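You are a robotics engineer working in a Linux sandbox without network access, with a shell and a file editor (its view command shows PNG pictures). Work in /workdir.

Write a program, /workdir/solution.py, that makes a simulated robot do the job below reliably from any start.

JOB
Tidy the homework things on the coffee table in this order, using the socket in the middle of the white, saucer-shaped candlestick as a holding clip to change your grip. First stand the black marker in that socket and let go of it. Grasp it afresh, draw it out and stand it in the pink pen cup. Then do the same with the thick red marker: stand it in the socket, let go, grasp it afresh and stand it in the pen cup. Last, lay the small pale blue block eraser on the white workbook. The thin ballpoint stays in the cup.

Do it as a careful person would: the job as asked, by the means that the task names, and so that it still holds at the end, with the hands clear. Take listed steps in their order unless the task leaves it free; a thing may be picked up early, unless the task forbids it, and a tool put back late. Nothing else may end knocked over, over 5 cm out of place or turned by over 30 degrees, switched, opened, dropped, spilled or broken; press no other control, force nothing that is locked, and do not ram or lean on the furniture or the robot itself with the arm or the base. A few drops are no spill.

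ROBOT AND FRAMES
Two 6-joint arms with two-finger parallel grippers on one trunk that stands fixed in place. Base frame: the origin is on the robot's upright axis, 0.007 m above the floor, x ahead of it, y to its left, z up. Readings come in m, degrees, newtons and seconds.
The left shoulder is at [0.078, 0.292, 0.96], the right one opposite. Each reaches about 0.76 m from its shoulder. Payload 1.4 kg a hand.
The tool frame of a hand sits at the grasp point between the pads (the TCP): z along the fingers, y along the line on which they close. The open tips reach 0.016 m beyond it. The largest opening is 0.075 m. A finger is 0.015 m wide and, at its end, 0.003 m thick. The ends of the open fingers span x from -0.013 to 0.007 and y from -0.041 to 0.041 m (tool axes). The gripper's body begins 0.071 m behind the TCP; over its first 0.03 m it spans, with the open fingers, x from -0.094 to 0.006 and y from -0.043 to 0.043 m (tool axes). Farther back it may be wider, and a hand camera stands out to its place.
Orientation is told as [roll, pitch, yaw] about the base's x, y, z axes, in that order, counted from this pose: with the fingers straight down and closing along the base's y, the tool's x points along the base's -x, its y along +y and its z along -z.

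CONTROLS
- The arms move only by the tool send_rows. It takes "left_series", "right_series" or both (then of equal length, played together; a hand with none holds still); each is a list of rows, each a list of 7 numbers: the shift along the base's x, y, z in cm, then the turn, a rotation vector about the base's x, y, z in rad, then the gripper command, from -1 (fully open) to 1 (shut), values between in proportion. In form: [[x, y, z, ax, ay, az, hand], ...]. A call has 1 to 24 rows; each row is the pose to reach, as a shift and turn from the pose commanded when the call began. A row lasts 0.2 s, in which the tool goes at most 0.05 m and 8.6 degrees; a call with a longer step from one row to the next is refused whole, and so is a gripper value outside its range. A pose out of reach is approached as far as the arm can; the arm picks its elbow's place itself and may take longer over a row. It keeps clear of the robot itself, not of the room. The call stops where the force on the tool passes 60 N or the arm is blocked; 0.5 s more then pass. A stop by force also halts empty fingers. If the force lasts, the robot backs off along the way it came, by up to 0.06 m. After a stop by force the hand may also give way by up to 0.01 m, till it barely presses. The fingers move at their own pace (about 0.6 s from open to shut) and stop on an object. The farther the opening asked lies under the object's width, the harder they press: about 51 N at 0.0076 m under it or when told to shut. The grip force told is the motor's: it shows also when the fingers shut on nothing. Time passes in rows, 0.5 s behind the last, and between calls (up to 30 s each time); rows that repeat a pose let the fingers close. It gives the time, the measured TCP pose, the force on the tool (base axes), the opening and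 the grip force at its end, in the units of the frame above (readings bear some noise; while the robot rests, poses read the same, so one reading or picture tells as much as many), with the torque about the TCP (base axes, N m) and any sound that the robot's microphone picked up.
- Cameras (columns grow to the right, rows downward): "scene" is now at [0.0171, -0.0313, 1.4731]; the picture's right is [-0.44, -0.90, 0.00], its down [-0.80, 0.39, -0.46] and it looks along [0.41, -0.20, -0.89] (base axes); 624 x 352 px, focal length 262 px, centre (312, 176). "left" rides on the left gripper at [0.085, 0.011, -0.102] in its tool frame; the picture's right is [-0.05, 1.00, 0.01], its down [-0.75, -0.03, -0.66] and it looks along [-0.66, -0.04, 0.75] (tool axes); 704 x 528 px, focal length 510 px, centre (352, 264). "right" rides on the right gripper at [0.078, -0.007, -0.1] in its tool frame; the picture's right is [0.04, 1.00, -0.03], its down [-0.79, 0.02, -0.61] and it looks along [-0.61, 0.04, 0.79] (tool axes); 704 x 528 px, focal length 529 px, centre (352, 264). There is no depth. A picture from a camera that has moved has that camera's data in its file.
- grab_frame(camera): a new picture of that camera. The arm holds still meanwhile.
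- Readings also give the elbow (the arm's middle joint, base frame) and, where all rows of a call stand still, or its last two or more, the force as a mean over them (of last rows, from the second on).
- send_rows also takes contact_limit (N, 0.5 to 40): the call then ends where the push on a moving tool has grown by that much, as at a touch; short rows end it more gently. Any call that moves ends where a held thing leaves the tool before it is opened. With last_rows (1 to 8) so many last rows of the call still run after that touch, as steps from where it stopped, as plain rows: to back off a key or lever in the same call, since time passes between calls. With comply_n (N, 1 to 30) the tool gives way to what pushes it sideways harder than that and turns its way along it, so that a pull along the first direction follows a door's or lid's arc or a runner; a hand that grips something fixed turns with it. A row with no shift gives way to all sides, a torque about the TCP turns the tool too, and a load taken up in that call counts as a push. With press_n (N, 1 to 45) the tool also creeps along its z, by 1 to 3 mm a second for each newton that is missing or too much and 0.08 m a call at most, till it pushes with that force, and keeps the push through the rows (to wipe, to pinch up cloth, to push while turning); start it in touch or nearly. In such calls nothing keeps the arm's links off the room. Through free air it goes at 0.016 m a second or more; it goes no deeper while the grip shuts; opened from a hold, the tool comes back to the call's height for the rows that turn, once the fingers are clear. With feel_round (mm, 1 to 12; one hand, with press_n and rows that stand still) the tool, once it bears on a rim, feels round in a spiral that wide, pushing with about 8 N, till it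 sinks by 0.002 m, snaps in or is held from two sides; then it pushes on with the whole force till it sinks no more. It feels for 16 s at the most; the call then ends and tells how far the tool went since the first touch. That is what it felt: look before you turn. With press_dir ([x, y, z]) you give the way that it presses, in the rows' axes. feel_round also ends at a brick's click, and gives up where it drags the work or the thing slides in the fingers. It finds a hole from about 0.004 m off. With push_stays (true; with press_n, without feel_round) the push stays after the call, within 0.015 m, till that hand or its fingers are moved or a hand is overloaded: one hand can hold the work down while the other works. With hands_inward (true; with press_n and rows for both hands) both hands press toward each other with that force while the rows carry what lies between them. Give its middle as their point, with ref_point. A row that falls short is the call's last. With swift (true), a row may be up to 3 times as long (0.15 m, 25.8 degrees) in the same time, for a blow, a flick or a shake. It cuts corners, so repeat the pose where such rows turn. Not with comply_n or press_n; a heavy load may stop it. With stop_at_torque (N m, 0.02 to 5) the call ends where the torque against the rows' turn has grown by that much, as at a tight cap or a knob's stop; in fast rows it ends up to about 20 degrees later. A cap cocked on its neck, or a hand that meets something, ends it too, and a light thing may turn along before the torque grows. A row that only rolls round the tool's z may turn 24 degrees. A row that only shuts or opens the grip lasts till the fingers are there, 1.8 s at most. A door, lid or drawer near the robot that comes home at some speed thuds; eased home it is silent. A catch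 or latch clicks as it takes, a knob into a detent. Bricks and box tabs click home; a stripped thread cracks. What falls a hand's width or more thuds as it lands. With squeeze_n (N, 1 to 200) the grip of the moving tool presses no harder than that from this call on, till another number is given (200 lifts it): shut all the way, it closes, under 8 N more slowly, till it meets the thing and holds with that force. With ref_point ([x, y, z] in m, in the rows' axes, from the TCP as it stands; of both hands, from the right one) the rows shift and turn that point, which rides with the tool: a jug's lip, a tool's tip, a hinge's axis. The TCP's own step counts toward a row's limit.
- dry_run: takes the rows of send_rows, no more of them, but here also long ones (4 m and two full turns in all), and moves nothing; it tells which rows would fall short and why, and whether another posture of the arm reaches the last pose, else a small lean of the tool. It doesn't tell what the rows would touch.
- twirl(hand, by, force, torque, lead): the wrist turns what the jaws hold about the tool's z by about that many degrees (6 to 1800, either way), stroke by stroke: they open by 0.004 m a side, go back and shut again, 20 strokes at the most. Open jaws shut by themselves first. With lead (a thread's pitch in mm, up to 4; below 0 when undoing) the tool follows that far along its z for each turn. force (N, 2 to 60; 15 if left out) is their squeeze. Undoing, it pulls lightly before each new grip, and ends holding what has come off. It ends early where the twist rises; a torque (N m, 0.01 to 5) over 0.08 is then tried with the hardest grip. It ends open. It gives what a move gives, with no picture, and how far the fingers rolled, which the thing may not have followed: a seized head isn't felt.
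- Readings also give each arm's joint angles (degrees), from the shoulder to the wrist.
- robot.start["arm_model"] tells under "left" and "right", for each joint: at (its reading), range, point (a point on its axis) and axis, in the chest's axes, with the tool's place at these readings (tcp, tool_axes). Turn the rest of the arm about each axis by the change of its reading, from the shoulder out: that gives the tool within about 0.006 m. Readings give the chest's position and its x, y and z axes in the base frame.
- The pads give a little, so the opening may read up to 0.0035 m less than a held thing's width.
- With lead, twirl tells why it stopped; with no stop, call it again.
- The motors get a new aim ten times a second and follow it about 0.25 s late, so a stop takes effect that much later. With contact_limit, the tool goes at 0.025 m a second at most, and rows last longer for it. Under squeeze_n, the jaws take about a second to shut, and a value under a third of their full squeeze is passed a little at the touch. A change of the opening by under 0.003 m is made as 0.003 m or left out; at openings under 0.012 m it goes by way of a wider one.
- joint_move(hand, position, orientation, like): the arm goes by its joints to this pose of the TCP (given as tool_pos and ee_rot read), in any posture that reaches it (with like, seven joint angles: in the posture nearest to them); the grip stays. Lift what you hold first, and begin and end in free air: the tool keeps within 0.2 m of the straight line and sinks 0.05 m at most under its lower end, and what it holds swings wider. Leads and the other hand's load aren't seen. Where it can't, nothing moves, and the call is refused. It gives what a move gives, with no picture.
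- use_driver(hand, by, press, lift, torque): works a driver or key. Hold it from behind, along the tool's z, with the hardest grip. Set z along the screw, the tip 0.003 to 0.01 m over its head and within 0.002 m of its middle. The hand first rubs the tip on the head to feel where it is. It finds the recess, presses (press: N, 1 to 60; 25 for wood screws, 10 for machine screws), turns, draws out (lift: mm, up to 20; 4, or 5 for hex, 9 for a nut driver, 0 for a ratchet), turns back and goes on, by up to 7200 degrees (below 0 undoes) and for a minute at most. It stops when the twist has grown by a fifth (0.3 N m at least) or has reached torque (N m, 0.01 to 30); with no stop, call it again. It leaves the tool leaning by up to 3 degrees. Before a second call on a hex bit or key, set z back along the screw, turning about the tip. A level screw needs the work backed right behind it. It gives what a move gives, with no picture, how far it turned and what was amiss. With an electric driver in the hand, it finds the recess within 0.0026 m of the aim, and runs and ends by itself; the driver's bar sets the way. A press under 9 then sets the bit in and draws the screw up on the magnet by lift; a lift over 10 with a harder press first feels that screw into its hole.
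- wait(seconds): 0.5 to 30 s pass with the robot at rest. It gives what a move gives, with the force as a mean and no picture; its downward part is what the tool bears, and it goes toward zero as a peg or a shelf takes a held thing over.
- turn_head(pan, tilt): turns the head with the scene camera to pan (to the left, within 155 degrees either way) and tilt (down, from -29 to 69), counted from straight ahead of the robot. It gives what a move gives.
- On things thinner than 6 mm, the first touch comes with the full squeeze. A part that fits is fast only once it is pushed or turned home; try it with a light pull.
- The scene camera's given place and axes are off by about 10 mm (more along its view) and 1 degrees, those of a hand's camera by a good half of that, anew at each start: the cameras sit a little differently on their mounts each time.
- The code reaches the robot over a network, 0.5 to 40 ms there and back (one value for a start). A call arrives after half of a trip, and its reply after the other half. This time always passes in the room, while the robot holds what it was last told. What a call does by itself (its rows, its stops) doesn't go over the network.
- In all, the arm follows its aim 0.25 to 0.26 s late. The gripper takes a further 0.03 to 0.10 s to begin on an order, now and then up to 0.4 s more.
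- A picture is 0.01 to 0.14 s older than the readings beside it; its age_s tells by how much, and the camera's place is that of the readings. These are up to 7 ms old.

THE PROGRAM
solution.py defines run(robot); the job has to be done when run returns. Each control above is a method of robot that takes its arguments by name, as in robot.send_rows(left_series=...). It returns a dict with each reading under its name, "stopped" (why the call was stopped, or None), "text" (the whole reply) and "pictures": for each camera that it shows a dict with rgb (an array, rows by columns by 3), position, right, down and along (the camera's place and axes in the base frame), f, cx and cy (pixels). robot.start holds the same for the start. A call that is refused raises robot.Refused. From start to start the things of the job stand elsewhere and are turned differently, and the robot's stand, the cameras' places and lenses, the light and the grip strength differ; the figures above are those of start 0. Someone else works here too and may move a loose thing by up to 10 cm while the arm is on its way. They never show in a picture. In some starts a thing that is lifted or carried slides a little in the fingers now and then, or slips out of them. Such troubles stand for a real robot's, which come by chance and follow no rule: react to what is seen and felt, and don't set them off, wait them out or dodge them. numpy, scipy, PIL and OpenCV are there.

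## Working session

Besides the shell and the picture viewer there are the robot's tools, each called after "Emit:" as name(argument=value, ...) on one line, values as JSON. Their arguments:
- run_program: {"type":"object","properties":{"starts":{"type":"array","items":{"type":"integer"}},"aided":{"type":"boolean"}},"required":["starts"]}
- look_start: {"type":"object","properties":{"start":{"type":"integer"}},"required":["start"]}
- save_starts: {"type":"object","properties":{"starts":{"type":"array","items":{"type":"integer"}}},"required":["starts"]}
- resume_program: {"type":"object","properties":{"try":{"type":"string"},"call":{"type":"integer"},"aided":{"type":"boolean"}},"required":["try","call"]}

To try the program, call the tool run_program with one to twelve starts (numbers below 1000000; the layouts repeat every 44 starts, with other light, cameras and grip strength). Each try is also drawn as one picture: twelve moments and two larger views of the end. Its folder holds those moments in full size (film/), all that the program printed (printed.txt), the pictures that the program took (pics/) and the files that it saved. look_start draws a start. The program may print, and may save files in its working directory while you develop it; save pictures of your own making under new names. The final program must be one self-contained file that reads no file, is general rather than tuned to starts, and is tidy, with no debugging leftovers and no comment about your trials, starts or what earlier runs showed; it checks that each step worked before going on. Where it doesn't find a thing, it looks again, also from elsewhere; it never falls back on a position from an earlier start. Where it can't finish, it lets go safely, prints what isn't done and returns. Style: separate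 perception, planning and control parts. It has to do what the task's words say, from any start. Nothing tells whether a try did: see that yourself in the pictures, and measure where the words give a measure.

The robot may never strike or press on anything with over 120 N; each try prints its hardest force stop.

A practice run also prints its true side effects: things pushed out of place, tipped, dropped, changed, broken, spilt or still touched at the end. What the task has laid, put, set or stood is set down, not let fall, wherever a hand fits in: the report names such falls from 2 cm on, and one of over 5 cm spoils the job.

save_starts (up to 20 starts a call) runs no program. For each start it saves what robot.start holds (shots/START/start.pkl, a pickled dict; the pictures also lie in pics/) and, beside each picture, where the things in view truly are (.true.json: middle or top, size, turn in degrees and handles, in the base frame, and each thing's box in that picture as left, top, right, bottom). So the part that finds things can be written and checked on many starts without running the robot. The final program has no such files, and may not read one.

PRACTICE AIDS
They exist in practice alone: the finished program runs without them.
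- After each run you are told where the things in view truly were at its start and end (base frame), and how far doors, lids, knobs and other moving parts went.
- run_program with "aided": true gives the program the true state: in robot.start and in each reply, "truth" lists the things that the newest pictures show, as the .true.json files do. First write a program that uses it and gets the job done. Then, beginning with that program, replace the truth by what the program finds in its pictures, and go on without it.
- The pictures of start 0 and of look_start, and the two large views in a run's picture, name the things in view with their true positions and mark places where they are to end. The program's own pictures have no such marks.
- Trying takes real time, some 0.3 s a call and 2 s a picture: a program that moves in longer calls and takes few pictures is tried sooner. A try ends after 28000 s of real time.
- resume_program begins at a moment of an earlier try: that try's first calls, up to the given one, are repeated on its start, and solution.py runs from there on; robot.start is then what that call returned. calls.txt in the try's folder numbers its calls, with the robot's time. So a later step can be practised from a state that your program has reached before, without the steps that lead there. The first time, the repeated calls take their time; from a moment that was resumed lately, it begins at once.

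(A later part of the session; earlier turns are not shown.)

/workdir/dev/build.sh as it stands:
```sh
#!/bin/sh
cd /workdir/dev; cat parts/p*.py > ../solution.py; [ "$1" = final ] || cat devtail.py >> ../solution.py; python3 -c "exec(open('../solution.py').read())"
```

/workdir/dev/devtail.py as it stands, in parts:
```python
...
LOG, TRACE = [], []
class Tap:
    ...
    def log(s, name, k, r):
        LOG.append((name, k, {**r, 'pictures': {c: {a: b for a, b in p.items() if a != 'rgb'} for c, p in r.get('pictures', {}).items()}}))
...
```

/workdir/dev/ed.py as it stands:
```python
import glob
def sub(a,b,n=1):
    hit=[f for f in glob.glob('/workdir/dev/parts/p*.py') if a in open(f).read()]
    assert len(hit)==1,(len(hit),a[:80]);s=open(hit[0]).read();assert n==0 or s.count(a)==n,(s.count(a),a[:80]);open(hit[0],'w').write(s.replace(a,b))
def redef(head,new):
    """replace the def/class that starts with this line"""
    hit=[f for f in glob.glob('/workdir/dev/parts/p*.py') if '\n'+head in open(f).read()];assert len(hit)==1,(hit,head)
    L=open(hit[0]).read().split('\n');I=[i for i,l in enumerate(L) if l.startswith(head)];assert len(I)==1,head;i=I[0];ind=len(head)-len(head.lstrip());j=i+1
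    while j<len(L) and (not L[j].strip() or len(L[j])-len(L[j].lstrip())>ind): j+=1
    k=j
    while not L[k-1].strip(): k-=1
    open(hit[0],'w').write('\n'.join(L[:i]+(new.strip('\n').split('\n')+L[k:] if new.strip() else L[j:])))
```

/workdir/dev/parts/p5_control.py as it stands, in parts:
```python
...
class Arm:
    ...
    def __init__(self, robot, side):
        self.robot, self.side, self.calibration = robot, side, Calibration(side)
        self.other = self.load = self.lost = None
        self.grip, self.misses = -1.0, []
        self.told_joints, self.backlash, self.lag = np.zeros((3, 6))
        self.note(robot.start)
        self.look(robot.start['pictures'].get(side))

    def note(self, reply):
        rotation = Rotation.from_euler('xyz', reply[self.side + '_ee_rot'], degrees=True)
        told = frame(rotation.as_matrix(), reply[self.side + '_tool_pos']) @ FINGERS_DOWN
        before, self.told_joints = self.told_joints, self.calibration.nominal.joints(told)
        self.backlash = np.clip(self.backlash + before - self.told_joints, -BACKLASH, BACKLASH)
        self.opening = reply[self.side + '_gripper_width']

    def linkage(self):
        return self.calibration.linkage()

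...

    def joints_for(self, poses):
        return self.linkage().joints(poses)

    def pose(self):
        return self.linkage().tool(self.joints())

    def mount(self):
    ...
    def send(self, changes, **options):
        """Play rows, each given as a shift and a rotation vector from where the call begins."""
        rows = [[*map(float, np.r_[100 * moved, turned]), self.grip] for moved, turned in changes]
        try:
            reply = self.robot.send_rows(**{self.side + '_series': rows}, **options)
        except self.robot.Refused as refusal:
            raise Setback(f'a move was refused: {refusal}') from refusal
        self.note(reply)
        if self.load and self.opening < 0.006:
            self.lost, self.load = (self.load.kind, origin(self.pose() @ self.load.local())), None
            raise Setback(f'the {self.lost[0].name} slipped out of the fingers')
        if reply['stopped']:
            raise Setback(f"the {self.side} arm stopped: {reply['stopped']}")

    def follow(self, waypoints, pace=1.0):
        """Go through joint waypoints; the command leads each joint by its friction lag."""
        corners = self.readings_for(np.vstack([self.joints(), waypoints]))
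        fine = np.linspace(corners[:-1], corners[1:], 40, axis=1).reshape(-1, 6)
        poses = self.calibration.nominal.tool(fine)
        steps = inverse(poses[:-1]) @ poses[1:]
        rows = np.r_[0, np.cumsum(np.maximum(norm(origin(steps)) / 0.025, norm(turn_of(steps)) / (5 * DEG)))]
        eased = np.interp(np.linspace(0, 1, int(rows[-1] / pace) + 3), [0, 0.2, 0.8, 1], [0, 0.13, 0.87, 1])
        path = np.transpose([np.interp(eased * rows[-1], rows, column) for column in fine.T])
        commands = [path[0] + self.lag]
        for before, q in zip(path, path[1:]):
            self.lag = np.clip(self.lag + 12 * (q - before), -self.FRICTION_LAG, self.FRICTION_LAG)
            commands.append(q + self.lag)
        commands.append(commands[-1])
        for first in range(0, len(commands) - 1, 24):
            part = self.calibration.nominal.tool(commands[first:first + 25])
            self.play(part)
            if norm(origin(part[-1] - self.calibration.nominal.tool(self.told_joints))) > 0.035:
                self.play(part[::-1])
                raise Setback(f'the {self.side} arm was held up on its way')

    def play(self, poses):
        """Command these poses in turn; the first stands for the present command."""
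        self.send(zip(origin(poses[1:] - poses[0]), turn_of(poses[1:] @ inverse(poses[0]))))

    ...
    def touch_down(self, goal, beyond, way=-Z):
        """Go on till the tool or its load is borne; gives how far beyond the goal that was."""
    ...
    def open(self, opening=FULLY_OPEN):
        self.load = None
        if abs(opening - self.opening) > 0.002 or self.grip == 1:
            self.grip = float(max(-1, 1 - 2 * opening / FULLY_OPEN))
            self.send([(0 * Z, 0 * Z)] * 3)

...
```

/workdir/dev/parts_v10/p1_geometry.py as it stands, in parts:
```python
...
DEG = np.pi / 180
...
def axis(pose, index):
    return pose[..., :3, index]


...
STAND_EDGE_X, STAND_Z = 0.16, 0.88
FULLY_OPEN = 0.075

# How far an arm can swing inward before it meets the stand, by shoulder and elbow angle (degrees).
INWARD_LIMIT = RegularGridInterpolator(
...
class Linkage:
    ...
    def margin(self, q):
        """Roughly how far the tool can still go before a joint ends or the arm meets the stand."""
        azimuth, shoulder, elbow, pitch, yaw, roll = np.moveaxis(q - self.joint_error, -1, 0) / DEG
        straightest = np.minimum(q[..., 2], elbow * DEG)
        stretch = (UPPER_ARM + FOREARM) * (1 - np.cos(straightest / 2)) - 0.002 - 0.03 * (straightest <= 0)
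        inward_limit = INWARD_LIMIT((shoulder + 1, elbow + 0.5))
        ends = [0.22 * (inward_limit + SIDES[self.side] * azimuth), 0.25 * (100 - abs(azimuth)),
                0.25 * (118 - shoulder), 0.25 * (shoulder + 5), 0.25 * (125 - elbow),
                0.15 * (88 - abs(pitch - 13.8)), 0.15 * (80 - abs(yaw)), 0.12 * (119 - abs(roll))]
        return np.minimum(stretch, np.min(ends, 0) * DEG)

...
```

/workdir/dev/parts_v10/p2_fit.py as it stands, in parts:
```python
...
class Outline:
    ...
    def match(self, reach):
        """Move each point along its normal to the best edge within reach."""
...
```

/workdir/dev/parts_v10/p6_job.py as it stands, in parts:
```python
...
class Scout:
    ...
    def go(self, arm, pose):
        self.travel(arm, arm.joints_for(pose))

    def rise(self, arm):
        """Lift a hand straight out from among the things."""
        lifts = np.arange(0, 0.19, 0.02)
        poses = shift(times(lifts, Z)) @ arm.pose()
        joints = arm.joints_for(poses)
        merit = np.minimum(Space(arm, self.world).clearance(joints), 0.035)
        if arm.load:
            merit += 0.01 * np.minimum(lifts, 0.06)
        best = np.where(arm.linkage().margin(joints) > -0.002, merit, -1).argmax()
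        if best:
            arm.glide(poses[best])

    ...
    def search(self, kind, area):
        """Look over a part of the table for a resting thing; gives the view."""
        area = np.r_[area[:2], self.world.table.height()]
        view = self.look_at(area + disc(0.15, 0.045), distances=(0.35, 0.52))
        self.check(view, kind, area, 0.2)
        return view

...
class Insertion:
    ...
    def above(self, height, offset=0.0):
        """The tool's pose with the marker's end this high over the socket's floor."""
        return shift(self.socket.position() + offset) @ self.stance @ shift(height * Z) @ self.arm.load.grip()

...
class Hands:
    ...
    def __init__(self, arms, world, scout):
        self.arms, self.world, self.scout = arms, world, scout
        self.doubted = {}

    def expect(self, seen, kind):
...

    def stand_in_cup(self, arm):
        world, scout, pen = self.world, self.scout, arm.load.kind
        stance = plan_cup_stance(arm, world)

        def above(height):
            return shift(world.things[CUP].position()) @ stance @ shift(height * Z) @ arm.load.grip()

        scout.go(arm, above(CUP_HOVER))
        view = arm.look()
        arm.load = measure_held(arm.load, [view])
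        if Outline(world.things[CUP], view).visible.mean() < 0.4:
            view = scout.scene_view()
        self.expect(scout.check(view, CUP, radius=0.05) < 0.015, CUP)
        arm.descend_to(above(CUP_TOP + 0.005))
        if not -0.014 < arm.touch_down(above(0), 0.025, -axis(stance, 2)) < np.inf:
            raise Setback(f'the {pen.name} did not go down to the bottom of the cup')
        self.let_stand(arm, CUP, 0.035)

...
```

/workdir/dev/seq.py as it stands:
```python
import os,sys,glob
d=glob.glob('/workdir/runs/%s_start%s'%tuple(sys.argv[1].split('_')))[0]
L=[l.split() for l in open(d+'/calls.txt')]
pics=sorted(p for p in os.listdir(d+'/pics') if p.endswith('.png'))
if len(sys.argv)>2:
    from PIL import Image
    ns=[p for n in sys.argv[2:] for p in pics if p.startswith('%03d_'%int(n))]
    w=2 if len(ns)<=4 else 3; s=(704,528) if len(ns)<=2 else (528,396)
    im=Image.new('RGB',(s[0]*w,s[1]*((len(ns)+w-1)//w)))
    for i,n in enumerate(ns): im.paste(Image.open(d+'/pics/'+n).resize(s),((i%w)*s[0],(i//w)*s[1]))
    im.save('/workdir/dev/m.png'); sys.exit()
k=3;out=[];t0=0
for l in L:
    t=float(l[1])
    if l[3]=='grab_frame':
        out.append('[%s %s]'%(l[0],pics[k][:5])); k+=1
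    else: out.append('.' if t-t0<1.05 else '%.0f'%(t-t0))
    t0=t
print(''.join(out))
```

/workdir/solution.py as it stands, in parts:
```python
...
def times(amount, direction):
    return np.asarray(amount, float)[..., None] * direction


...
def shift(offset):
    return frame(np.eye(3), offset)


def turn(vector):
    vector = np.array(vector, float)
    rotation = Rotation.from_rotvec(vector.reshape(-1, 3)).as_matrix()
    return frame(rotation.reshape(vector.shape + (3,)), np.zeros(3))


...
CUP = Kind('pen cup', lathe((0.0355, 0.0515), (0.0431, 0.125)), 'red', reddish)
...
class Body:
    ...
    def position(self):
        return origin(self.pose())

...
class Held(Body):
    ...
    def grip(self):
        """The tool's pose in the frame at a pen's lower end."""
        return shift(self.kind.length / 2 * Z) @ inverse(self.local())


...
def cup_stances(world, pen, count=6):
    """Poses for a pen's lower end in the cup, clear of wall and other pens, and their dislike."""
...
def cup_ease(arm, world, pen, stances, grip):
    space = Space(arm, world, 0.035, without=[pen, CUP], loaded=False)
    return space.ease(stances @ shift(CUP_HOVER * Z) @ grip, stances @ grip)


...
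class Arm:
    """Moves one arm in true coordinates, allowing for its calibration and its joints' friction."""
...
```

```bash
cd /workdir/dev && grep -h "touch_down(.* 0.0250 \[" ../runs/02[4-9]*/trace.txt ../runs/03*/trace.txt | sed 's/.*-> //' | sort -g | tr '\n' ' '; echo; sed -n 1,30p parts/p1_geometry.py; cat tp.py | head -50; cat inj2.py
```

```text
-0.0441 -0.0296 -0.0117 -0.0087 -0.0077 -0.0064 -0.0055 -0.0049 -0.0046 -0.0045 -0.0042 -0.0038 -0.0036 -0.0030 -0.0030 -0.0028 -0.0023 -0.0021 -0.0019 -0.0019 -0.0019 -0.0015 -0.0012 -0.0011 -0.0009 -0.0008 -0.0008 -0.0008 -0.0008 -0.0007 -0.0007 -0.0007 -0.0006 -0.0005 -0.0004 -0.0004 -0.0002 -0.0001 0.0001 0.0002 0.0002 0.0004 0.0004 0.0005 0.0005 0.0005 0.0007 0.0010 0.0015 0.0019 0.0026 0.0035 0.0037 0.0044 
"""Tidy the homework things on the coffee table.

Each marker is stood in the candlestick's socket, let go, grasped afresh and stood in the pen
cup; then the eraser is laid on the workbook.

Parts: geometry, kinematics, perception, planning, control, and the job itself.
Lengths are in metres, angles in radians, poses are 4x4 matrices; most functions also take stacks.
"""
import contextlib
import copy
import functools
import itertools

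import cv2
import numpy as np
from scipy import ndimage
from scipy.interpolate import RegularGridInterpolator
from scipy.spatial import KDTree
from scipy.spatial.transform import Rotation

# ======================================================================================
# Geometry
# ======================================================================================

X, Y, Z = np.eye(3)
DEG = np.pi / 180
LEVEL = np.array([1.0, 1.0, 0.0])


def norm(v):
"""tp.py RUN thing [a b]: true place whenever it changes"""
import os,pickle,sys,numpy as np,truth as tr
L=pickle.load(open('/workdir/runs/'+sys.argv[1].replace('_','_start')+'/log.pkl','rb'));T={};p=None
a,b=map(int,sys.argv[3:5]) if len(sys.argv)>3 else (0,9999)
for i,(n,k,r) in enumerate(L):
    tr.parse(r.get('truth',[]),T)
    t=[v for k,v in T.items() if sys.argv[2] in k]
    if t and a<=i<=b:
        t=t[0];c=np.array(t.get('centre',t.get('top')))
        if p is None or np.linalg.norm(c-p)>float(os.environ.get("TH",.004)): print(i,*(c*1e3).round().astype(int),"t%d"%t.get("tilt",0),end='; ');p=c
print()

_send, _go = Arm.send, Scout.travel
_S = dict(rng=None, load=None, armed=False, n=0)
def _travel(s, arm, joints):
    if _S['rng'] is None: _S['rng'] = np.random.default_rng(int(abs(joints[0]) * 1e6) + int(s.robot.start['pictures']['scene']['rgb'].sum()))
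    if arm.load and PRIOR[arm.side][1] != _S['load']:
        _S['load'] = PRIOR[arm.side][1]; _S['armed'] = _S['n'] < 2 and _S['rng'].uniform() < 0.42
    return _go(s, arm, joints)
def _slip(s, changes):
    changes = list(changes)
    if _S['armed'] and s.load and len(changes) > 5:
        _S['armed'] = False; _S['n'] += 1; k = int(_S['rng'].integers(3, min(11, len(changes))))
        TRACE.append('%3d INJECT %s row %d' % (len(LOG) - 1, s.load.kind.name, k))
        rows = [[*map(float, np.r_[100 * m, t]), 1.0 if i < k - 1 else -0.2] for i, (m, t) in enumerate(changes[:k + 1] + [changes[k]] * 2)]
        s.robot.send_rows(**{s.side + '_series': rows})
        changes = [(0 * Z, 0 * Z)] * 4
    return _send(s, changes)
Arm.send, Scout.travel = _slip, _travel
```

```bash
cd /workdir/dev && md5sum ../solution.py && diff -r parts parts_v10 && echo same; cat t_plan.py; cat lint.py | head -30; nproc
```

```text
9ec49e480adb0468171b1209b9853e93  ../solution.py
same
from lib import *
class R: pass
def setup(s):
    T=tr.truth(s);r=R();r.start=tr.start(s);A={k:Arm(r,k) for k in SIDES};A['left'].other=A['right'];A['right'].other=A['left']
    for k,a in A.items(): a.told_joints=parked(k)
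    W=World();W.table.error.value[0]=T['coffee table']['foot_top_z'][1]-.43
    for n,k in KN.items():
        if k is BALLPOINT or n not in T: continue
        W.things[k]=W.resting(k,tpos(T,n),np.radians(T[n]['yaw']-(90 if n in('red','black','eraser') else 0)),.001);W.supported.append(tpos(T,n))
    if 'ballpoint pen' in T: d=unit((tpos(T,'ballpoint pen')-tpos(T,'pen cup'))*LEVEL);W.things[BALLPOINT]=W.standing(BALLPOINT,CUP,-.012*d,unit(Z+.4*d))
    return T,A,W
if __name__=='__main__':
  for s in (range(int(sys.argv[1]),44,2) if len(sys.argv)==2 else map(int,sys.argv[1:])):
    T,A,W=setup(s);o=f'{s:2d}';t=time.time()
    for k in (BLACK,RED,ERASER):
        if k not in W.things: continue
        g=grips_for_workbook(A,W) if k is ERASER else grips_for_socket(A,W,k)
        m,a,G=plan_pick(A,W,k,g);o+=f' | {a.side[0]}{m*1000:5.1f} {"D" if G[0,0]<0 and k is not ERASER else " "}{np.degrees(np.arcsin(-G[2,2])):2.0f}'
        if m<.004:
            m,a,G,S,G2=plan_relay(A,W,k,g);o+=f' relay {a.side[0]}{m*1000:4.1f} sk{np.degrees(np.arcsin(G[0,1])):.0f} b{np.degrees(np.arcsin(G[2,1])):.0f} x{G[0,3]*1e3:.0f}'
        else:o+=' '*12
        if k is not ERASER:
            W.things[k]=W.standing(k,CANDLESTICK,.005*Z,unit(Z+.22*heading(s)));m,a,G=plan_regrasp(A,W,k);o+=f' re {a.side[0]}{m*1000:4.1f} {np.degrees(np.arcsin(G[2,0])):3.0f}';d=heading(s*2.+k.length*100);W.things[k]=W.standing(k,CUP,-.012*d,unit(Z+.38*d))
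    print(o,'%.0fs'%(time.time()-t))
import ast,re,collections
s=open('/workdir/solution.py').read();t=ast.parse(s);W=collections.Counter(re.findall(r'\w+',s))
loads=collections.Counter([n.id for n in ast.walk(t) if isinstance(n,ast.Name) and isinstance(n.ctx,ast.Load)]+[n.attr for n in ast.walk(t) if isinstance(n,ast.Attribute) and isinstance(n.ctx,ast.Load)])
for n in ast.walk(t):
    if isinstance(n,(ast.FunctionDef,ast.ClassDef)) and not loads[n.name] and n.name[0]!='_': print('unused',n.name)
    if isinstance(n,ast.Attribute) and isinstance(n.ctx,ast.Store) and not loads[n.attr]: print('attr',n.attr)
    if isinstance(n,ast.Name) and isinstance(n.ctx,ast.Store) and not loads[n.id] and n.id!='_': print('name',n.id,n.lineno)
    if isinstance(n,ast.FunctionDef):
        u={m.id for m in ast.walk(n) if isinstance(m,ast.Name) and isinstance(m.ctx,ast.Load)}
        for a in [a.arg for a in n.args.args]+[m.id for m in ast.walk(n) if isinstance(m,ast.Name) and isinstance(m.ctx,ast.Store)]:
            if a not in u and a not in('self','_'): print('local',n.name,a)
        d=n.args.args[len(n.args.args)-len(n.args.defaults):];off=n.args.args and n.args.args[0].arg=='self'
        calls=[c for c in ast.walk(t) if isinstance(c,ast.Call) and getattr(c.func,'attr',getattr(c.func,'id',''))==n.name]
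        for a in d:
            i=n.args.args.index(a)-off
            if calls and n.name!='__init__' and not any(len(c.args)>i or any(k.arg in(a.arg,None) for k in c.keywords) for c in calls): print('default never given',n.name,a.arg)
L=s.split('\n');print(len(L),'lines; >110:',sum(len(l)>110 for l in L),'max',max(map(len,L)))
2
```

```bash
cd /workdir/dev && diff -r parts parts_v10 && (OMP_NUM_THREADS=1 python3 t_plan.py 0 > tp0.txt & OMP_NUM_THREADS=1 python3 t_plan.py 1 > tp1.txt & sleep 8
python3 - <<'E'
from ed import *
sub("FULLY_OPEN = 0.075\n","FULLY_OPEN = 0.075\nROLL_LIMIT = 116.5  # degrees; a little short of the joint's end, where a move would be cut off\n")
sub("0.12 * (119 - abs(roll))]","0.12 * (ROLL_LIMIT - abs(roll))]")
sub("""        self.grip, self.misses = -1.0, []
""","""        self.grip, self.misses, self.fell_short = -1.0, [], False
""")
sub("""    def joints_for(self, poses):
        return self.linkage().joints(poses)
""","""    def joints_for(self, poses):
        \"\"\"The joints for these tool poses, with the roll kept within its limit.\"\"\"
        joints, middle = self.linkage().joints(poses), self.calibration.joint_error.value[5]
        joints[..., 5] = np.clip(joints[..., 5], middle - ROLL_LIMIT * DEG, middle + ROLL_LIMIT * DEG)
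        return joints
""")
sub("""        self.note(reply)
        if self.load and self.opening < 0.006:""","""        self.note(reply)
        self.fell_short = any('out of reach' in key for key in reply)
        if self.load and self.opening < 0.006:""")
sub("""                self.play(part[::-1])
                raise""","""                if not self.fell_short:  # all rows have run, so the tool presses on something
                    self.play(part[::-1])
                raise""")
sub("""        best = np.where(arm.linkage().margin(joints) > -0.002, merit, -1).argmax()
""","""        margin = arm.linkage().margin(joints)
        best = np.where(margin > min(margin[0], 0) - 0.002, merit, -1).argmax()
""")
sub("""        self.doubted = {}
""","""        self.doubted, self.lowered_into_cup = {}, []
""")
sub("""    def stand_in_cup(self, arm):
""","""    def stand_in_cup(self, arm):
        \"\"\"Lower a held marker to the cup's floor and let go.

        A marker that has slid in the fingers meets the floor early, so each further attempt allows for more.
        \"\"\"
""")
sub("""        if not -0.014 < arm.touch_down(above(0), 0.025, -axis(stance, 2)) < np.inf:
""","""        allowance = min(0.014 + 0.014 * self.lowered_into_cup.count(pen), 0.04)
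        self.lowered_into_cup.append(pen)
        if not -allowance < arm.touch_down(above(0), 0.025, -axis(stance, 2)) < np.inf:
""")
E
wait); diff -r parts parts_v10 | wc -l
```

```text
47
```

```bash
cd /workdir/dev && (OMP_NUM_THREADS=1 python3 t_plan.py 0 > tp0n.txt & OMP_NUM_THREADS=1 python3 t_plan.py 1 > tp1n.txt & wait); python3 - <<'E'
import re
def load(fs):
    D={}
    for f in fs:
        for l in open(f):
            p=l.split('|');v=[]
            for s in p[1:]:
                m=float(re.match(r' [lr]\s*(-?[\d.]+)',s).group(1));r=re.search(r'relay [lr]\s*(-?[\d.]+)',s);g=re.search(r' re [lr]\s*(-?[\d.]+)',s)
                v.append(max(m,float(r.group(1))) if r else m)
                if g: v.append(float(g.group(1)))
            D[int(p[0])]=(v,l)
    return D
A,B=load(['tp0.txt','tp1.txt']),load(['tp0n.txt','tp1n.txt'])
print(len(A),len(B))
for s in sorted(A):
    if s in B and (min(B[s][0])<2 or min(b-a for a,b in zip(A[s][0],B[s][0]))<-1.2): print(s,A[s][0],B[s][0])
E
```

```text
44 44
4 [8.3, 9.3, 5.7, 6.1, 9.3] [8.3, 9.3, 5.7, 3.3, 9.3]
10 [6.2, 2.8, 6.2, 2.8, 9.3] [4.1, 2.8, 5.3, 2.8, 9.3]
12 [9.1, 9.3, 4.7, 9.3, 8.7] [7.8, 9.3, 4.7, 9.3, 8.7]
13 [8.1, 9.8, 1.1, 9.8, 4.0] [8.1, 9.8, 1.1, 9.8, 4.0]
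19 [9.5, 9.8, 7.8, 9.8, 11.0] [9.5, 9.8, 5.1, 9.8, 11.0]
26 [8.7, 7.6, 10.5, 3.0, 8.5] [8.7, 4.0, 10.5, 3.0, 8.5]
39 [8.4, 3.0, 9.5, 2.9, 8.5] [6.8, 3.0, 7.6, 2.9, 8.5]
```

```bash
cd /workdir/dev && diff -r parts_v10 parts | grep -c '^>' && cat > inj3.py <<'E'

_td = Arm.touch_down
def _early(s, goal, beyond, way=None):
    if way is None: return _td(s, goal, beyond)
    return _td(s, goal, beyond, way) - 0.03 * (beyond == 0.025)
Arm.touch_down = _early
def plan_cup_stance(arm, world):
    global ROLL_LIMIT
    stances, dislike = cup_stances(world, arm.load.kind)
    stances = (stances[:, None] @ turn(times(np.arange(0, 12, 1.5) * DEG, Z))).reshape(-1, 4, 4); dislike = np.repeat(dislike, 8)
    keep, ROLL_LIMIT = ROLL_LIMIT, 130
    ease = cup_ease(arm, world, arm.load.kind, stances, arm.load.grip())
    roll = abs(arm.joints_for(stances @ arm.load.grip())[:, 5] - arm.calibration.joint_error.value[5]) / DEG
    ROLL_LIMIT = keep
    best = (ease - dislike - 0.004 * np.minimum(abs(roll - 118.5) / 3, 1)).argmax()
    TRACE.append('INJECT roll %.1f ease %.4f' % (roll[best], ease[best]))
    return shift(-world.things[CUP].position()) @ stances[best]
E
./build.sh && cat inj3.py >> ../solution.py && python3 -c "exec(open('../solution.py').read())" && echo built
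```

```text
20
built
```

Emit:
run_program(starts=[4657,4747,4611], aided=true)

```text
start 4657: the program ran to its end; ended at 677 s after 409 calls; force stops 0; side effects: none; picture: runs/046_start4657/film.png
truly, at the start (base frame, m): marker middle [0.379, -0.081, 0.462], turned -97.0 degrees; white candlestick top [0.568, 0.178, 0.46], turned -7.0 degrees; marker middle [0.383, -0.011, 0.462], turned -97.0 degrees; eraser middle [0.394, 0.125, 0.468], turned 43.0 degrees; workbook middle [0.524, -0.245, 0.462], turned 173.0 degrees; ballpoint pen middle [0.555, -0.009, 0.541], turned 99.0 degrees; enamel candlestick middle [0.58, 0.177, 0.472], turned -7.0 degrees; pen cup middle [0.574, -0.005, 0.517], turned 99.0 degrees; coffee table middle [0.559, 0.038, 0.231], turned -98.0 degrees
truly, at the end (base frame, m): marker middle [0.564, -0.002, 0.566], turned 135.0 degrees; white candlestick top [0.568, 0.178, 0.46], turned -7.0 degrees; marker middle [0.573, 0.022, 0.55], turned -78.0 degrees; eraser middle [0.525, -0.242, 0.482], turned -17.0 degrees; workbook middle [0.524, -0.245, 0.462], turned 173.0 degrees
Trying again: the black marker did not go down to the bottom of the cup.
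Trying again: the red marker did not go down to the bottom of the cup.
Trying again: the red marker did not go down to the bottom of the cup.

start 4747: the program ran to its end; ended at 801 s after 496 calls; force stops 0; side effects: none; picture: runs/046_start4747/film.png
truly, at the start (base frame, m): marker middle [0.44, -0.066, 0.433], turned -90.0 degrees; white candlestick top [0.581, 0.162, 0.431], turned 0.0 degrees; marker middle [0.437, -0.09, 0.433], turned -90.0 degrees; eraser middle [0.424, 0.009, 0.439], turned -19.0 degrees; workbook middle [0.608, -0.315, 0.433], turned -95.0 degrees; ballpoint pen middle [0.622, 0.003, 0.512], turned -90.0 degrees; pen cup middle [0.602, 0.002, 0.488], turned -90.0 degrees; enamel candlestick middle [0.593, 0.162, 0.443], turned 0.0 degrees; coffee table middle [0.59, 0.022, 0.214], turned -91.0 degrees
truly, at the end (base frame, m): marker middle [0.601, -0.026, 0.535], turned -26.0 degrees; white candlestick top [0.585, 0.162, 0.431], turned 1.0 degrees; pen cup top [0.602, 0.001, 0.43], turned -89.0 degrees; marker middle [0.618, -0.021, 0.522], turned -5.0 degrees; eraser middle [0.614, -0.318, 0.453], turned -84.0 degrees; workbook middle [0.61, -0.318, 0.433], turned -94.0 degrees
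Trying again: the black marker did not go down to the bottom of the cup.
Trying again: the black marker did not go down to the bottom of the cup.
Trying again: the red marker did not go down to the bottom of the cup.
Trying again: the red marker did not go down to the bottom of the cup.
Trying again: the eraser is not seen where it was.

start 4611: the program ran to its end; ended at 774 s after 479 calls; force stops 0; side effects: none; picture: runs/046_start4611/film.png
truly, at the start (base frame, m): marker middle [0.393, 0.025, 0.451], turned -96.0 degrees; white candlestick top [0.563, 0.238, 0.449], turned -6.0 degrees; marker middle [0.383, 0.049, 0.451], turned -96.0 degrees; eraser middle [0.383, 0.206, 0.457], turned -52.0 degrees; workbook middle [0.545, -0.263, 0.45], turned -3.0 degrees; ballpoint pen middle [0.561, 0.054, 0.53], turned 72.0 degrees; enamel candlestick middle [0.576, 0.237, 0.461], turned -6.0 degrees; pen cup middle [0.58, 0.049, 0.506], turned 73.0 degrees; coffee table middle [0.556, 0.098, 0.225], turned -98.0 degrees
truly, at the end (base frame, m): marker middle [0.568, 0.076, 0.554], turned -156.0 degrees; white candlestick top [0.562, 0.237, 0.449], turned -7.0 degrees; marker middle [0.571, 0.025, 0.539], turned -46.0 degrees; eraser middle [0.546, -0.26, 0.471], turned 86.0 degrees; workbook middle [0.545, -0.263, 0.45], turned -3.0 degrees; round speaker pairing button middle [0.199, -0.786, 0.484], slid to -0.0 (shut 0.0, open 0.002); round speaker power key middle [0.213, -0.817, 0.484], slid to -0.0 (shut 0.0, open 0.002)
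truly, parts that move: round speaker pairing button slides from 0 (shut) to 2 (open) mm: -0 at the start, -0 to -0 on the way, -0 at the end; round speaker power key slides from 0 (shut) to 2 (open) mm: -0 at the start, -0 to -0 on the way, -0 at the end
Trying again: the black marker did not go down to the bottom of the cup.
Trying again: the black marker did not go down to the bottom of the cup.
Trying again: the red marker did not go down to the bottom of the cup.
Trying again: the red marker did not go down to the bottom of the cup.
```

```bash
cd /workdir/dev && grep -h "INJECT\|touch_down(.* 0.0250 \[" ../runs/046*/trace.txt | sed 's/ *touch_down.*->//' | paste - - ; python3 - <<'E'
import pickle,glob
for f in sorted(glob.glob('/workdir/runs/046*/log.pkl')):
    L=pickle.load(open(f,'rb'))
    print(f.split('/')[3],'max roll',max(abs(r[s+'_joint angles'][6]) for _,_,r in L for s in('left','right') if s+'_joint angles' in r),[(i,r[k][:70]) for i,(n,a,r) in enumerate(L) for k in r if 'reach' in k])
E
./build.sh final && python3 lint.py && md5sum ../solution.py
```

```text
INJECT roll 118.5 ease 0.0120	129 -0.0059
INJECT roll 118.4 ease 0.0120	158 -0.0004
INJECT roll 118.4 ease 0.0120	189 0.0002
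INJECT roll 27.0 ease 0.0120	300 0.0016
INJECT roll 34.9 ease 0.0120	339 -0.0006
INJECT roll 30.4 ease 0.0120	373 0.0009
INJECT roll 118.4 ease 0.0120	132 0.0017
INJECT roll 118.4 ease 0.0120	163 0.0023
INJECT roll 54.5 ease 0.0120	271 -0.0005
INJECT roll 61.5 ease 0.0120	306 -0.0008
INJECT roll 61.5 ease 0.0120	340 -0.0005
INJECT roll 25.6 ease 0.0120	128 -0.0001
INJECT roll 24.4 ease 0.0120	163 0.0004
INJECT roll 24.3 ease 0.0120	211 -0.0002
INJECT roll 26.7 ease 0.0120	357 -0.0131
INJECT roll 22.9 ease 0.0120	388 0.0000
INJECT roll 25.7 ease 0.0120	423 -0.0052
046_start4611 max roll 116.9 []
046_start4657 max roll 116.7 []
046_start4747 max roll 114.8 []
local reddish b
local any_colour g
local any_colour b
default never given linearise step
default never given cup_stances count
local pose view
default never given deliver attempts
2302 lines; >110: 13 max 117
38f90ccc16ee35ef8c4f711c0db4ae08  ../solution.py
```

```bash
cd /workdir/dev && cp ../solution.py final_v11.py && cp -r parts parts_v11 && grep -c "dev only\|INJECT\|pickle" ../solution.py; cat sheet.py
```

```text
0
# per run: the second picture after each long series of moves (a marker set down and let go)
import os,sys
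from PIL import Image, ImageDraw
rows=[]
for run in sys.argv[1:]:
    d='/workdir/runs/%s_start%s'%tuple(run.split('_'))
    L=[l.split() for l in open(d+'/calls.txt')]
    pics=sorted(p for p in os.listdir(d+'/pics') if p.endswith('.png'))[3:]
    idx=[int(l[0]) for l in L if l[3]=='grab_frame']
    sel=[pics[k+1] for k in range(1,len(idx)-1) if idx[k]-idx[k-1]>=19]
    rows.append((run,d,sel[-6:]+[pics[-1]]))
W,H=264,198
im=Image.new('RGB',(W*max(len(r[2]) for r in rows),H*len(rows)));D=ImageDraw.Draw(im)
for j,(run,d,sel) in enumerate(rows):
    for i,p in enumerate(sel):
        im.paste(Image.open(d+'/pics/'+p).resize((W,H),Image.LANCZOS),(i*W,j*H));D.text((i*W+2,j*H+2),run+' '+p[:3],fill='yellow')
im.save('/workdir/dev/m.png')
```

Emit:
run_program(starts=[5053,5055,5026,5020,5029,5042,5035,5046])

```text
start 5053: the program ran to its end; ended at 570 s after 345 calls; force stops 0; side effects: none; picture: runs/047_start5053/film.png
truly, at the start (base frame, m): marker middle [0.379, -0.081, 0.462], turned -97.0 degrees; white candlestick top [0.568, 0.178, 0.46], turned -7.0 degrees; marker middle [0.383, -0.011, 0.462], turned -97.0 degrees; eraser middle [0.394, 0.125, 0.468], turned 43.0 degrees; workbook middle [0.524, -0.245, 0.462], turned 173.0 degrees; enamel candlestick middle [0.58, 0.177, 0.472], turned -7.0 degrees; ballpoint pen middle [0.555, -0.009, 0.541], turned 99.0 degrees; pen cup middle [0.574, -0.005, 0.517], turned 99.0 degrees; coffee table middle [0.559, 0.038, 0.231], turned -98.0 degrees; glass middle [0.776, 0.405, 0.52], turned -97.0 degrees
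truly, at the end (base frame, m): white candlestick top [0.573, 0.177, 0.46], turned -7.0 degrees; marker middle [0.561, -0.007, 0.551], turned -10.0 degrees; eraser middle [0.566, -0.293, 0.482], turned -3.0 degrees; workbook middle [0.524, -0.245, 0.462], turned 173.0 degrees
Trying again: the black marker did not go down to the bottom of the cup.

start 5055: the program ran to its end; ended at 569 s after 343 calls; force stops 0; side effects: none; picture: runs/047_start5055/film.png
truly, at the start (base frame, m): marker middle [0.44, -0.066, 0.433], turned -90.0 degrees; white candlestick top [0.581, 0.162, 0.431], turned 0.0 degrees; marker middle [0.437, -0.09, 0.433], turned -90.0 degrees; eraser middle [0.424, 0.009, 0.439], turned -19.0 degrees; workbook middle [0.608, -0.315, 0.433], turned -95.0 degrees; ballpoint pen middle [0.622, 0.003, 0.512], turned -90.0 degrees; pen cup middle [0.602, 0.002, 0.488], turned -90.0 degrees; enamel candlestick middle [0.593, 0.162, 0.443], turned 0.0 degrees; coffee table middle [0.59, 0.022, 0.214], turned -91.0 degrees
truly, at the end (base frame, m): marker middle [0.603, -0.011, 0.537], turned -25.0 degrees; white candlestick top [0.584, 0.161, 0.431], turned 0.0 degrees; pen cup top [0.602, 0.002, 0.43], turned -90.0 degrees; marker middle [0.606, 0.013, 0.522], turned -96.0 degrees; eraser middle [0.613, -0.313, 0.453], turned -84.0 degrees; workbook middle [0.608, -0.315, 0.433], turned -95.0 degrees

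start 5026: the program ran to its end; ended at 714 s after 435 calls; force stops 0; side effects: none; picture: runs/047_start5026/film.png
truly, at the start (base frame, m): marker middle [0.419, -0.103, 0.45], turned -97.0 degrees; white candlestick top [0.59, 0.109, 0.448], turned -7.0 degrees; marker middle [0.41, -0.079, 0.45], turned -97.0 degrees; eraser middle [0.398, 0.092, 0.455], turned 129.0 degrees; workbook middle [0.566, -0.342, 0.45], turned -177.0 degrees; ballpoint pen middle [0.587, -0.087, 0.529], turned 107.0 degrees; enamel candlestick middle [0.603, 0.108, 0.46], turned -7.0 degrees; pen cup middle [0.606, -0.08, 0.505], turned 108.0 degrees
truly, at the end (base frame, m): marker middle [0.573, -0.083, 0.553], turned -70.0 degrees; white candlestick top [0.58, 0.112, 0.448], turned -8.0 degrees; eraser middle [0.572, -0.35, 0.469], turned 72.0 degrees; workbook middle [0.566, -0.342, 0.45], turned -177.0 degrees
Trying again: the left arm was held up on its way.
Trying again: the left arm was held up on its way.
Trying again: the left arm was held up on its way.
Trying again: the left arm was held up on its way.
Trying again: the red marker is not seen where it was.
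Trying again: the red marker did not go down to the bottom of the cup.

start 5020: the program ran to its end; ended at 594 s after 357 calls; force stops 0; side effects: none; picture: runs/047_start5020/film.png
truly, at the start (base frame, m): marker middle [0.386, -0.055, 0.431], turned -87.0 degrees; white candlestick top [0.517, 0.179, 0.429], turned 3.0 degrees; marker middle [0.383, -0.079, 0.431], turned -87.0 degrees; eraser middle [0.348, 0.008, 0.438], turned 151.0 degrees; workbook middle [0.561, -0.257, 0.431], turned 170.0 degrees; ballpoint pen middle [0.564, 0.022, 0.51], turned -88.0 degrees; pen cup middle [0.545, 0.02, 0.486], turned -87.0 degrees; enamel candlestick middle [0.529, 0.179, 0.441], turned 3.0 degrees; coffee table middle [0.532, 0.039, 0.212], turned -89.0 degrees
truly, at the end (base frame, m): marker middle [0.524, 0.033, 0.53], turned 64.0 degrees; white candlestick top [0.518, 0.178, 0.429], turned 3.0 degrees; pen cup top [0.545, 0.02, 0.428], turned -87.0 degrees; marker middle [0.555, 0.011, 0.52], turned -177.0 degrees; eraser middle [0.562, -0.256, 0.452], turned 99.0 degrees; workbook middle [0.562, -0.256, 0.431], turned 170.0 degrees
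Trying again: the red marker is not seen where it was.

start 5029: the program ran to its end; ended at 814 s after 461 calls; force stops 0; side effects: none; picture: runs/047_start5029/film.png
truly, at the start (base frame, m): marker middle [0.562, 0.018, 0.449], turned 87.0 degrees; white candlestick top [0.381, -0.23, 0.447], turned -132.0 degrees; pen cup top [0.391, -0.08, 0.445], turned 128.0 degrees; marker middle [0.563, -0.052, 0.449], turned 87.0 degrees; eraser middle [0.574, -0.199, 0.454], turned 5.0 degrees; workbook middle [0.381, 0.268, 0.448], turned 6.0 degrees; ballpoint pen middle [0.376, -0.093, 0.528], turned 127.0 degrees; pen cup middle [0.391, -0.08, 0.504], turned 128.0 degrees; enamel candlestick middle [0.372, -0.24, 0.459], turned -132.0 degrees; coffee table middle [0.389, -0.112, 0.217], turned 85.0 degrees
truly, at the end (base frame, m): marker middle [0.378, -0.075, 0.553], turned 64.0 degrees; white candlestick top [0.381, -0.23, 0.447], turned -132.0 degrees; marker middle [0.394, -0.093, 0.538], turned 161.0 degrees; eraser middle [0.38, 0.265, 0.468], turned 75.0 degrees; workbook middle [0.381, 0.268, 0.448], turned 6.0 degrees
truly, parts that move: soundbar power button slides from 0 (shut) to 2 (open) mm: -0 at the start, -0 to -0 on the way, -0 at the end; soundbar volume down button slides from 0 (shut) to 2 (open) mm: -0 at the start, -0 to -0 on the way, -0 at the end; soundbar volume up button slides from 0 (shut) to 2 (open) mm: -0 at the start, -0 to -0 on the way, -0 at the end
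Trying again: the red marker is not seen where it was.
Trying again: the red marker is not seen where it was.
Trying again: the red marker slipped out of the fingers.
Trying again: the red marker is not seen where it was.

start 5042: the program ran to its end; ended at 480 s after 288 calls; force stops 0; side effects: none; picture: runs/047_start5042/film.png
truly, at the start (base frame, m): marker middle [0.378, -0.056, 0.421], turned -93.0 degrees; white candlestick top [0.53, 0.162, 0.419], turned -3.0 degrees; marker middle [0.373, -0.08, 0.421], turned -93.0 degrees; eraser middle [0.333, 0.033, 0.428], turned 154.0 degrees; workbook middle [0.595, -0.336, 0.421], turned -95.0 degrees; ballpoint pen middle [0.541, -0.015, 0.501], turned 76.0 degrees; pen cup middle [0.561, -0.018, 0.477], turned 77.0 degrees; enamel candlestick middle [0.543, 0.161, 0.431], turned -3.0 degrees; coffee table middle [0.531, 0.022, 0.204], turned -95.0 degrees
truly, at the end (base frame, m): marker middle [0.561, -0.008, 0.525], turned -19.0 degrees; white candlestick top [0.534, 0.16, 0.419], turned -3.0 degrees; marker middle [0.583, 0.195, 0.425], turned 150.0 degrees; eraser middle [0.333, 0.033, 0.428], turned 154.0 degrees; workbook middle [0.595, -0.336, 0.421], turned -95.0 degrees
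Trying again: the red marker cannot be reached.
Trying again: the red marker cannot be reached.
Trying again: the red marker cannot be reached.
Trying again: the red marker cannot be reached.
Trying again: the red marker cannot be reached.
Trying again: the red marker cannot be reached.
Not done, as the red marker cannot be reached: stand the red marker in the cup; lay the eraser on the workbook.

start 5035: the program ran to its end; ended at 521 s after 302 calls; force stops 0; side effects: none; picture: runs/047_start5035/film.png
truly, at the start (base frame, m): marker middle [0.284, 0.012, 0.451], turned -89.0 degrees; white candlestick top [0.434, 0.292, 0.449], turned 1.0 degrees; marker middle [0.278, 0.08, 0.451], turned -89.0 degrees; eraser middle [0.268, 0.136, 0.456], turned -25.0 degrees; workbook middle [0.406, -0.169, 0.451], turned -159.0 degrees; ballpoint pen middle [0.477, 0.133, 0.531], turned -90.0 degrees; enamel candlestick middle [0.446, 0.292, 0.461], turned 1.0 degrees; pen cup middle [0.457, 0.132, 0.507], turned -89.0 degrees; coffee table middle [0.445, 0.152, 0.223], turned -91.0 degrees; glass middle [0.607, 0.539, 0.509], turned -89.0 degrees
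truly, at the end (base frame, m): marker middle [0.483, 0.124, 0.552], turned 155.0 degrees; white candlestick top [0.436, 0.294, 0.449], turned 1.0 degrees; marker middle [0.456, 0.145, 0.54], turned 180.0 degrees; eraser middle [0.393, -0.151, 0.47], turned 11.0 degrees; workbook middle [0.406, -0.169, 0.451], turned -159.0 degrees; glass middle [0.607, 0.539, 0.509], turned -89.0 degrees

start 5046: the program ran to its end; ended at 561 s after 351 calls; force stops 0; side effects: none; picture: runs/047_start5046/film.png
truly, at the start (base frame, m): marker middle [0.303, 0.041, 0.456], turned -95.0 degrees; white candlestick top [0.483, 0.306, 0.454], turned -5.0 degrees; marker middle [0.304, 0.111, 0.456], turned -95.0 degrees; eraser middle [0.322, 0.198, 0.461], turned -143.0 degrees; workbook middle [0.559, -0.122, 0.456], turned 90.0 degrees; ballpoint pen middle [0.509, 0.144, 0.535], turned -96.0 degrees; pen cup middle [0.49, 0.145, 0.511], turned -95.0 degrees; enamel candlestick middle [0.496, 0.305, 0.466], turned -5.0 degrees; coffee table middle [0.479, 0.166, 0.225], turned -96.0 degrees; glass middle [0.683, 0.539, 0.514], turned -95.0 degrees
truly, at the end (base frame, m): marker middle [0.476, 0.127, 0.56], turned 39.0 degrees; white candlestick top [0.492, 0.31, 0.454], turned -6.0 degrees; marker middle [0.494, 0.17, 0.545], turned 41.0 degrees; eraser middle [0.561, -0.124, 0.475], turned 119.0 degrees; workbook middle [0.559, -0.122, 0.456], turned 90.0 degrees
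Trying again: the candlestick is not seen where it was.
```

```bash
cd /workdir/dev && python3 seq.py 047_5042; echo; python3 seq.py 047_5026
```

```text
451[4 005_s]4[6 007_l]5[8 010_l]3[10 012_l]55[13 017_l]4[15 019_l]3[17 022_l]6[19 025_l]3[21 027_l]635[25 033_r]5.[28 037_r]3[30 039_r]4[32 042_r]62[35 046_r]2[37 048_r]6[39 051_r]3[41 053_r]2[43 056_r]4[45 058_r]4[47 061_r]7152[52 068_l]21111....[62 079_l]21261[68 087_l]2[70 089_l]2[72 091_l]2[74 094_l]31[77 097_l]41[80 101_l]411..1...21[92 114_l]111.....21[103 126_l]111......1......21[122 147_l]111....211[133 159_l]111.......1......2222[155 183_l]5[157 186_l]4[159 188_l]2[161 190_l]3[163 192_l]6.[166 196_l]12113111123[178 209_l][179 210_s]111...................1214[206 239_l]3[208 241_l]7452[213 247_r]6253[218 252_l]11111....[228 263_l]21262[234 270_l]2[236 272_l]2[238 274_l]4[240 276_l]41[243 279_l]41[246 283_l]8211......1...2224[265 303_l]3[267 305_l]4[269 307_l]5[271 310_l]4[273 312_l]3[275 314_l]5[277 316_l]5[279 318_l]5[281 320_l]5[283 323_l]5[285 325_l]5[287 327_l]8

542[4 005_s]6[6 008_l]4[8 010_l]4[10 013_l]51[13 017_l]4[15 019_l]2[17 022_l]5[19 025_l]2[21 027_l]645[25 033_r]5[27 036_r]3[29 038_r]54[32 042_r]2[34 045_r]4[36 047_r]6[38 050_r]4[40 052_r]2[42 055_r]3[44 057_r]4[46 060_r]7153[51 067_l]21111....[61 079_l]21262[67 086_l]2[69 088_l]2[71 090_l]2[73 093_l]31[76 096_l]41[79 100_l]41.......1...2224[97 120_l]5[99 123_l]5[101 125_l]2[103 127_l]2[105 130_l]61[108 133_l]11114111123[120 147_l][121 148_s]111...................1215[148 177_l]2[150 179_l]4[152 181_l]62[155 185_l]11111.....[166 196_l]31261[172 203_l]2[174 205_l]2[176 207_l]4[178 210_l]31[181 213_l]41[184 216_l]4.23[189 222_l]3[191 224_l]224[195 228_l]5[197 231_l]2[199 233_l]3[201 235_l]3[203 237_l]224[207 241_l]5[209 244_l]2[211 246_l]22511....1215[225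 261_l]3[227 263_l]6[229 265_l]5[231 268_l]4[233 270_l]4[235 272_l]4[237 274_l]21111.1..[247 285_l]2126[252 290_l]2[254 292_l]2[256 294_l]2[258 296_l]31[261 299_l]41[264 303_l]411....211[275 314_l]111.....2211[288 328_l]11.......1.....2223[308 349_l]3[310 351_l]5[312 353_l]2[314 355_l]64[317 358_l]72[320 362_l]12114141124[332 374_l][333 375_s]1111.............46.[354 396_l]55[357 400_l]2[359 402_l]7[361 404_l][362 405_s]111...................12152[390 434_l]2[392 436_l]825[396 440_r]55.[400 444_l]6.62[405 450_r]21111...3125[418 463_s]21.......1224[432 477_r]4[434 479_r]5
```

```bash
cd /workdir/dev && python3 seq.py 047_5042 272 274 279 283 303 307; cp m.png m0.png;  python3 seq.py 047_5026 210 213 216 222 228 241; cp m.png m1.png
```

```text
(no output)
```

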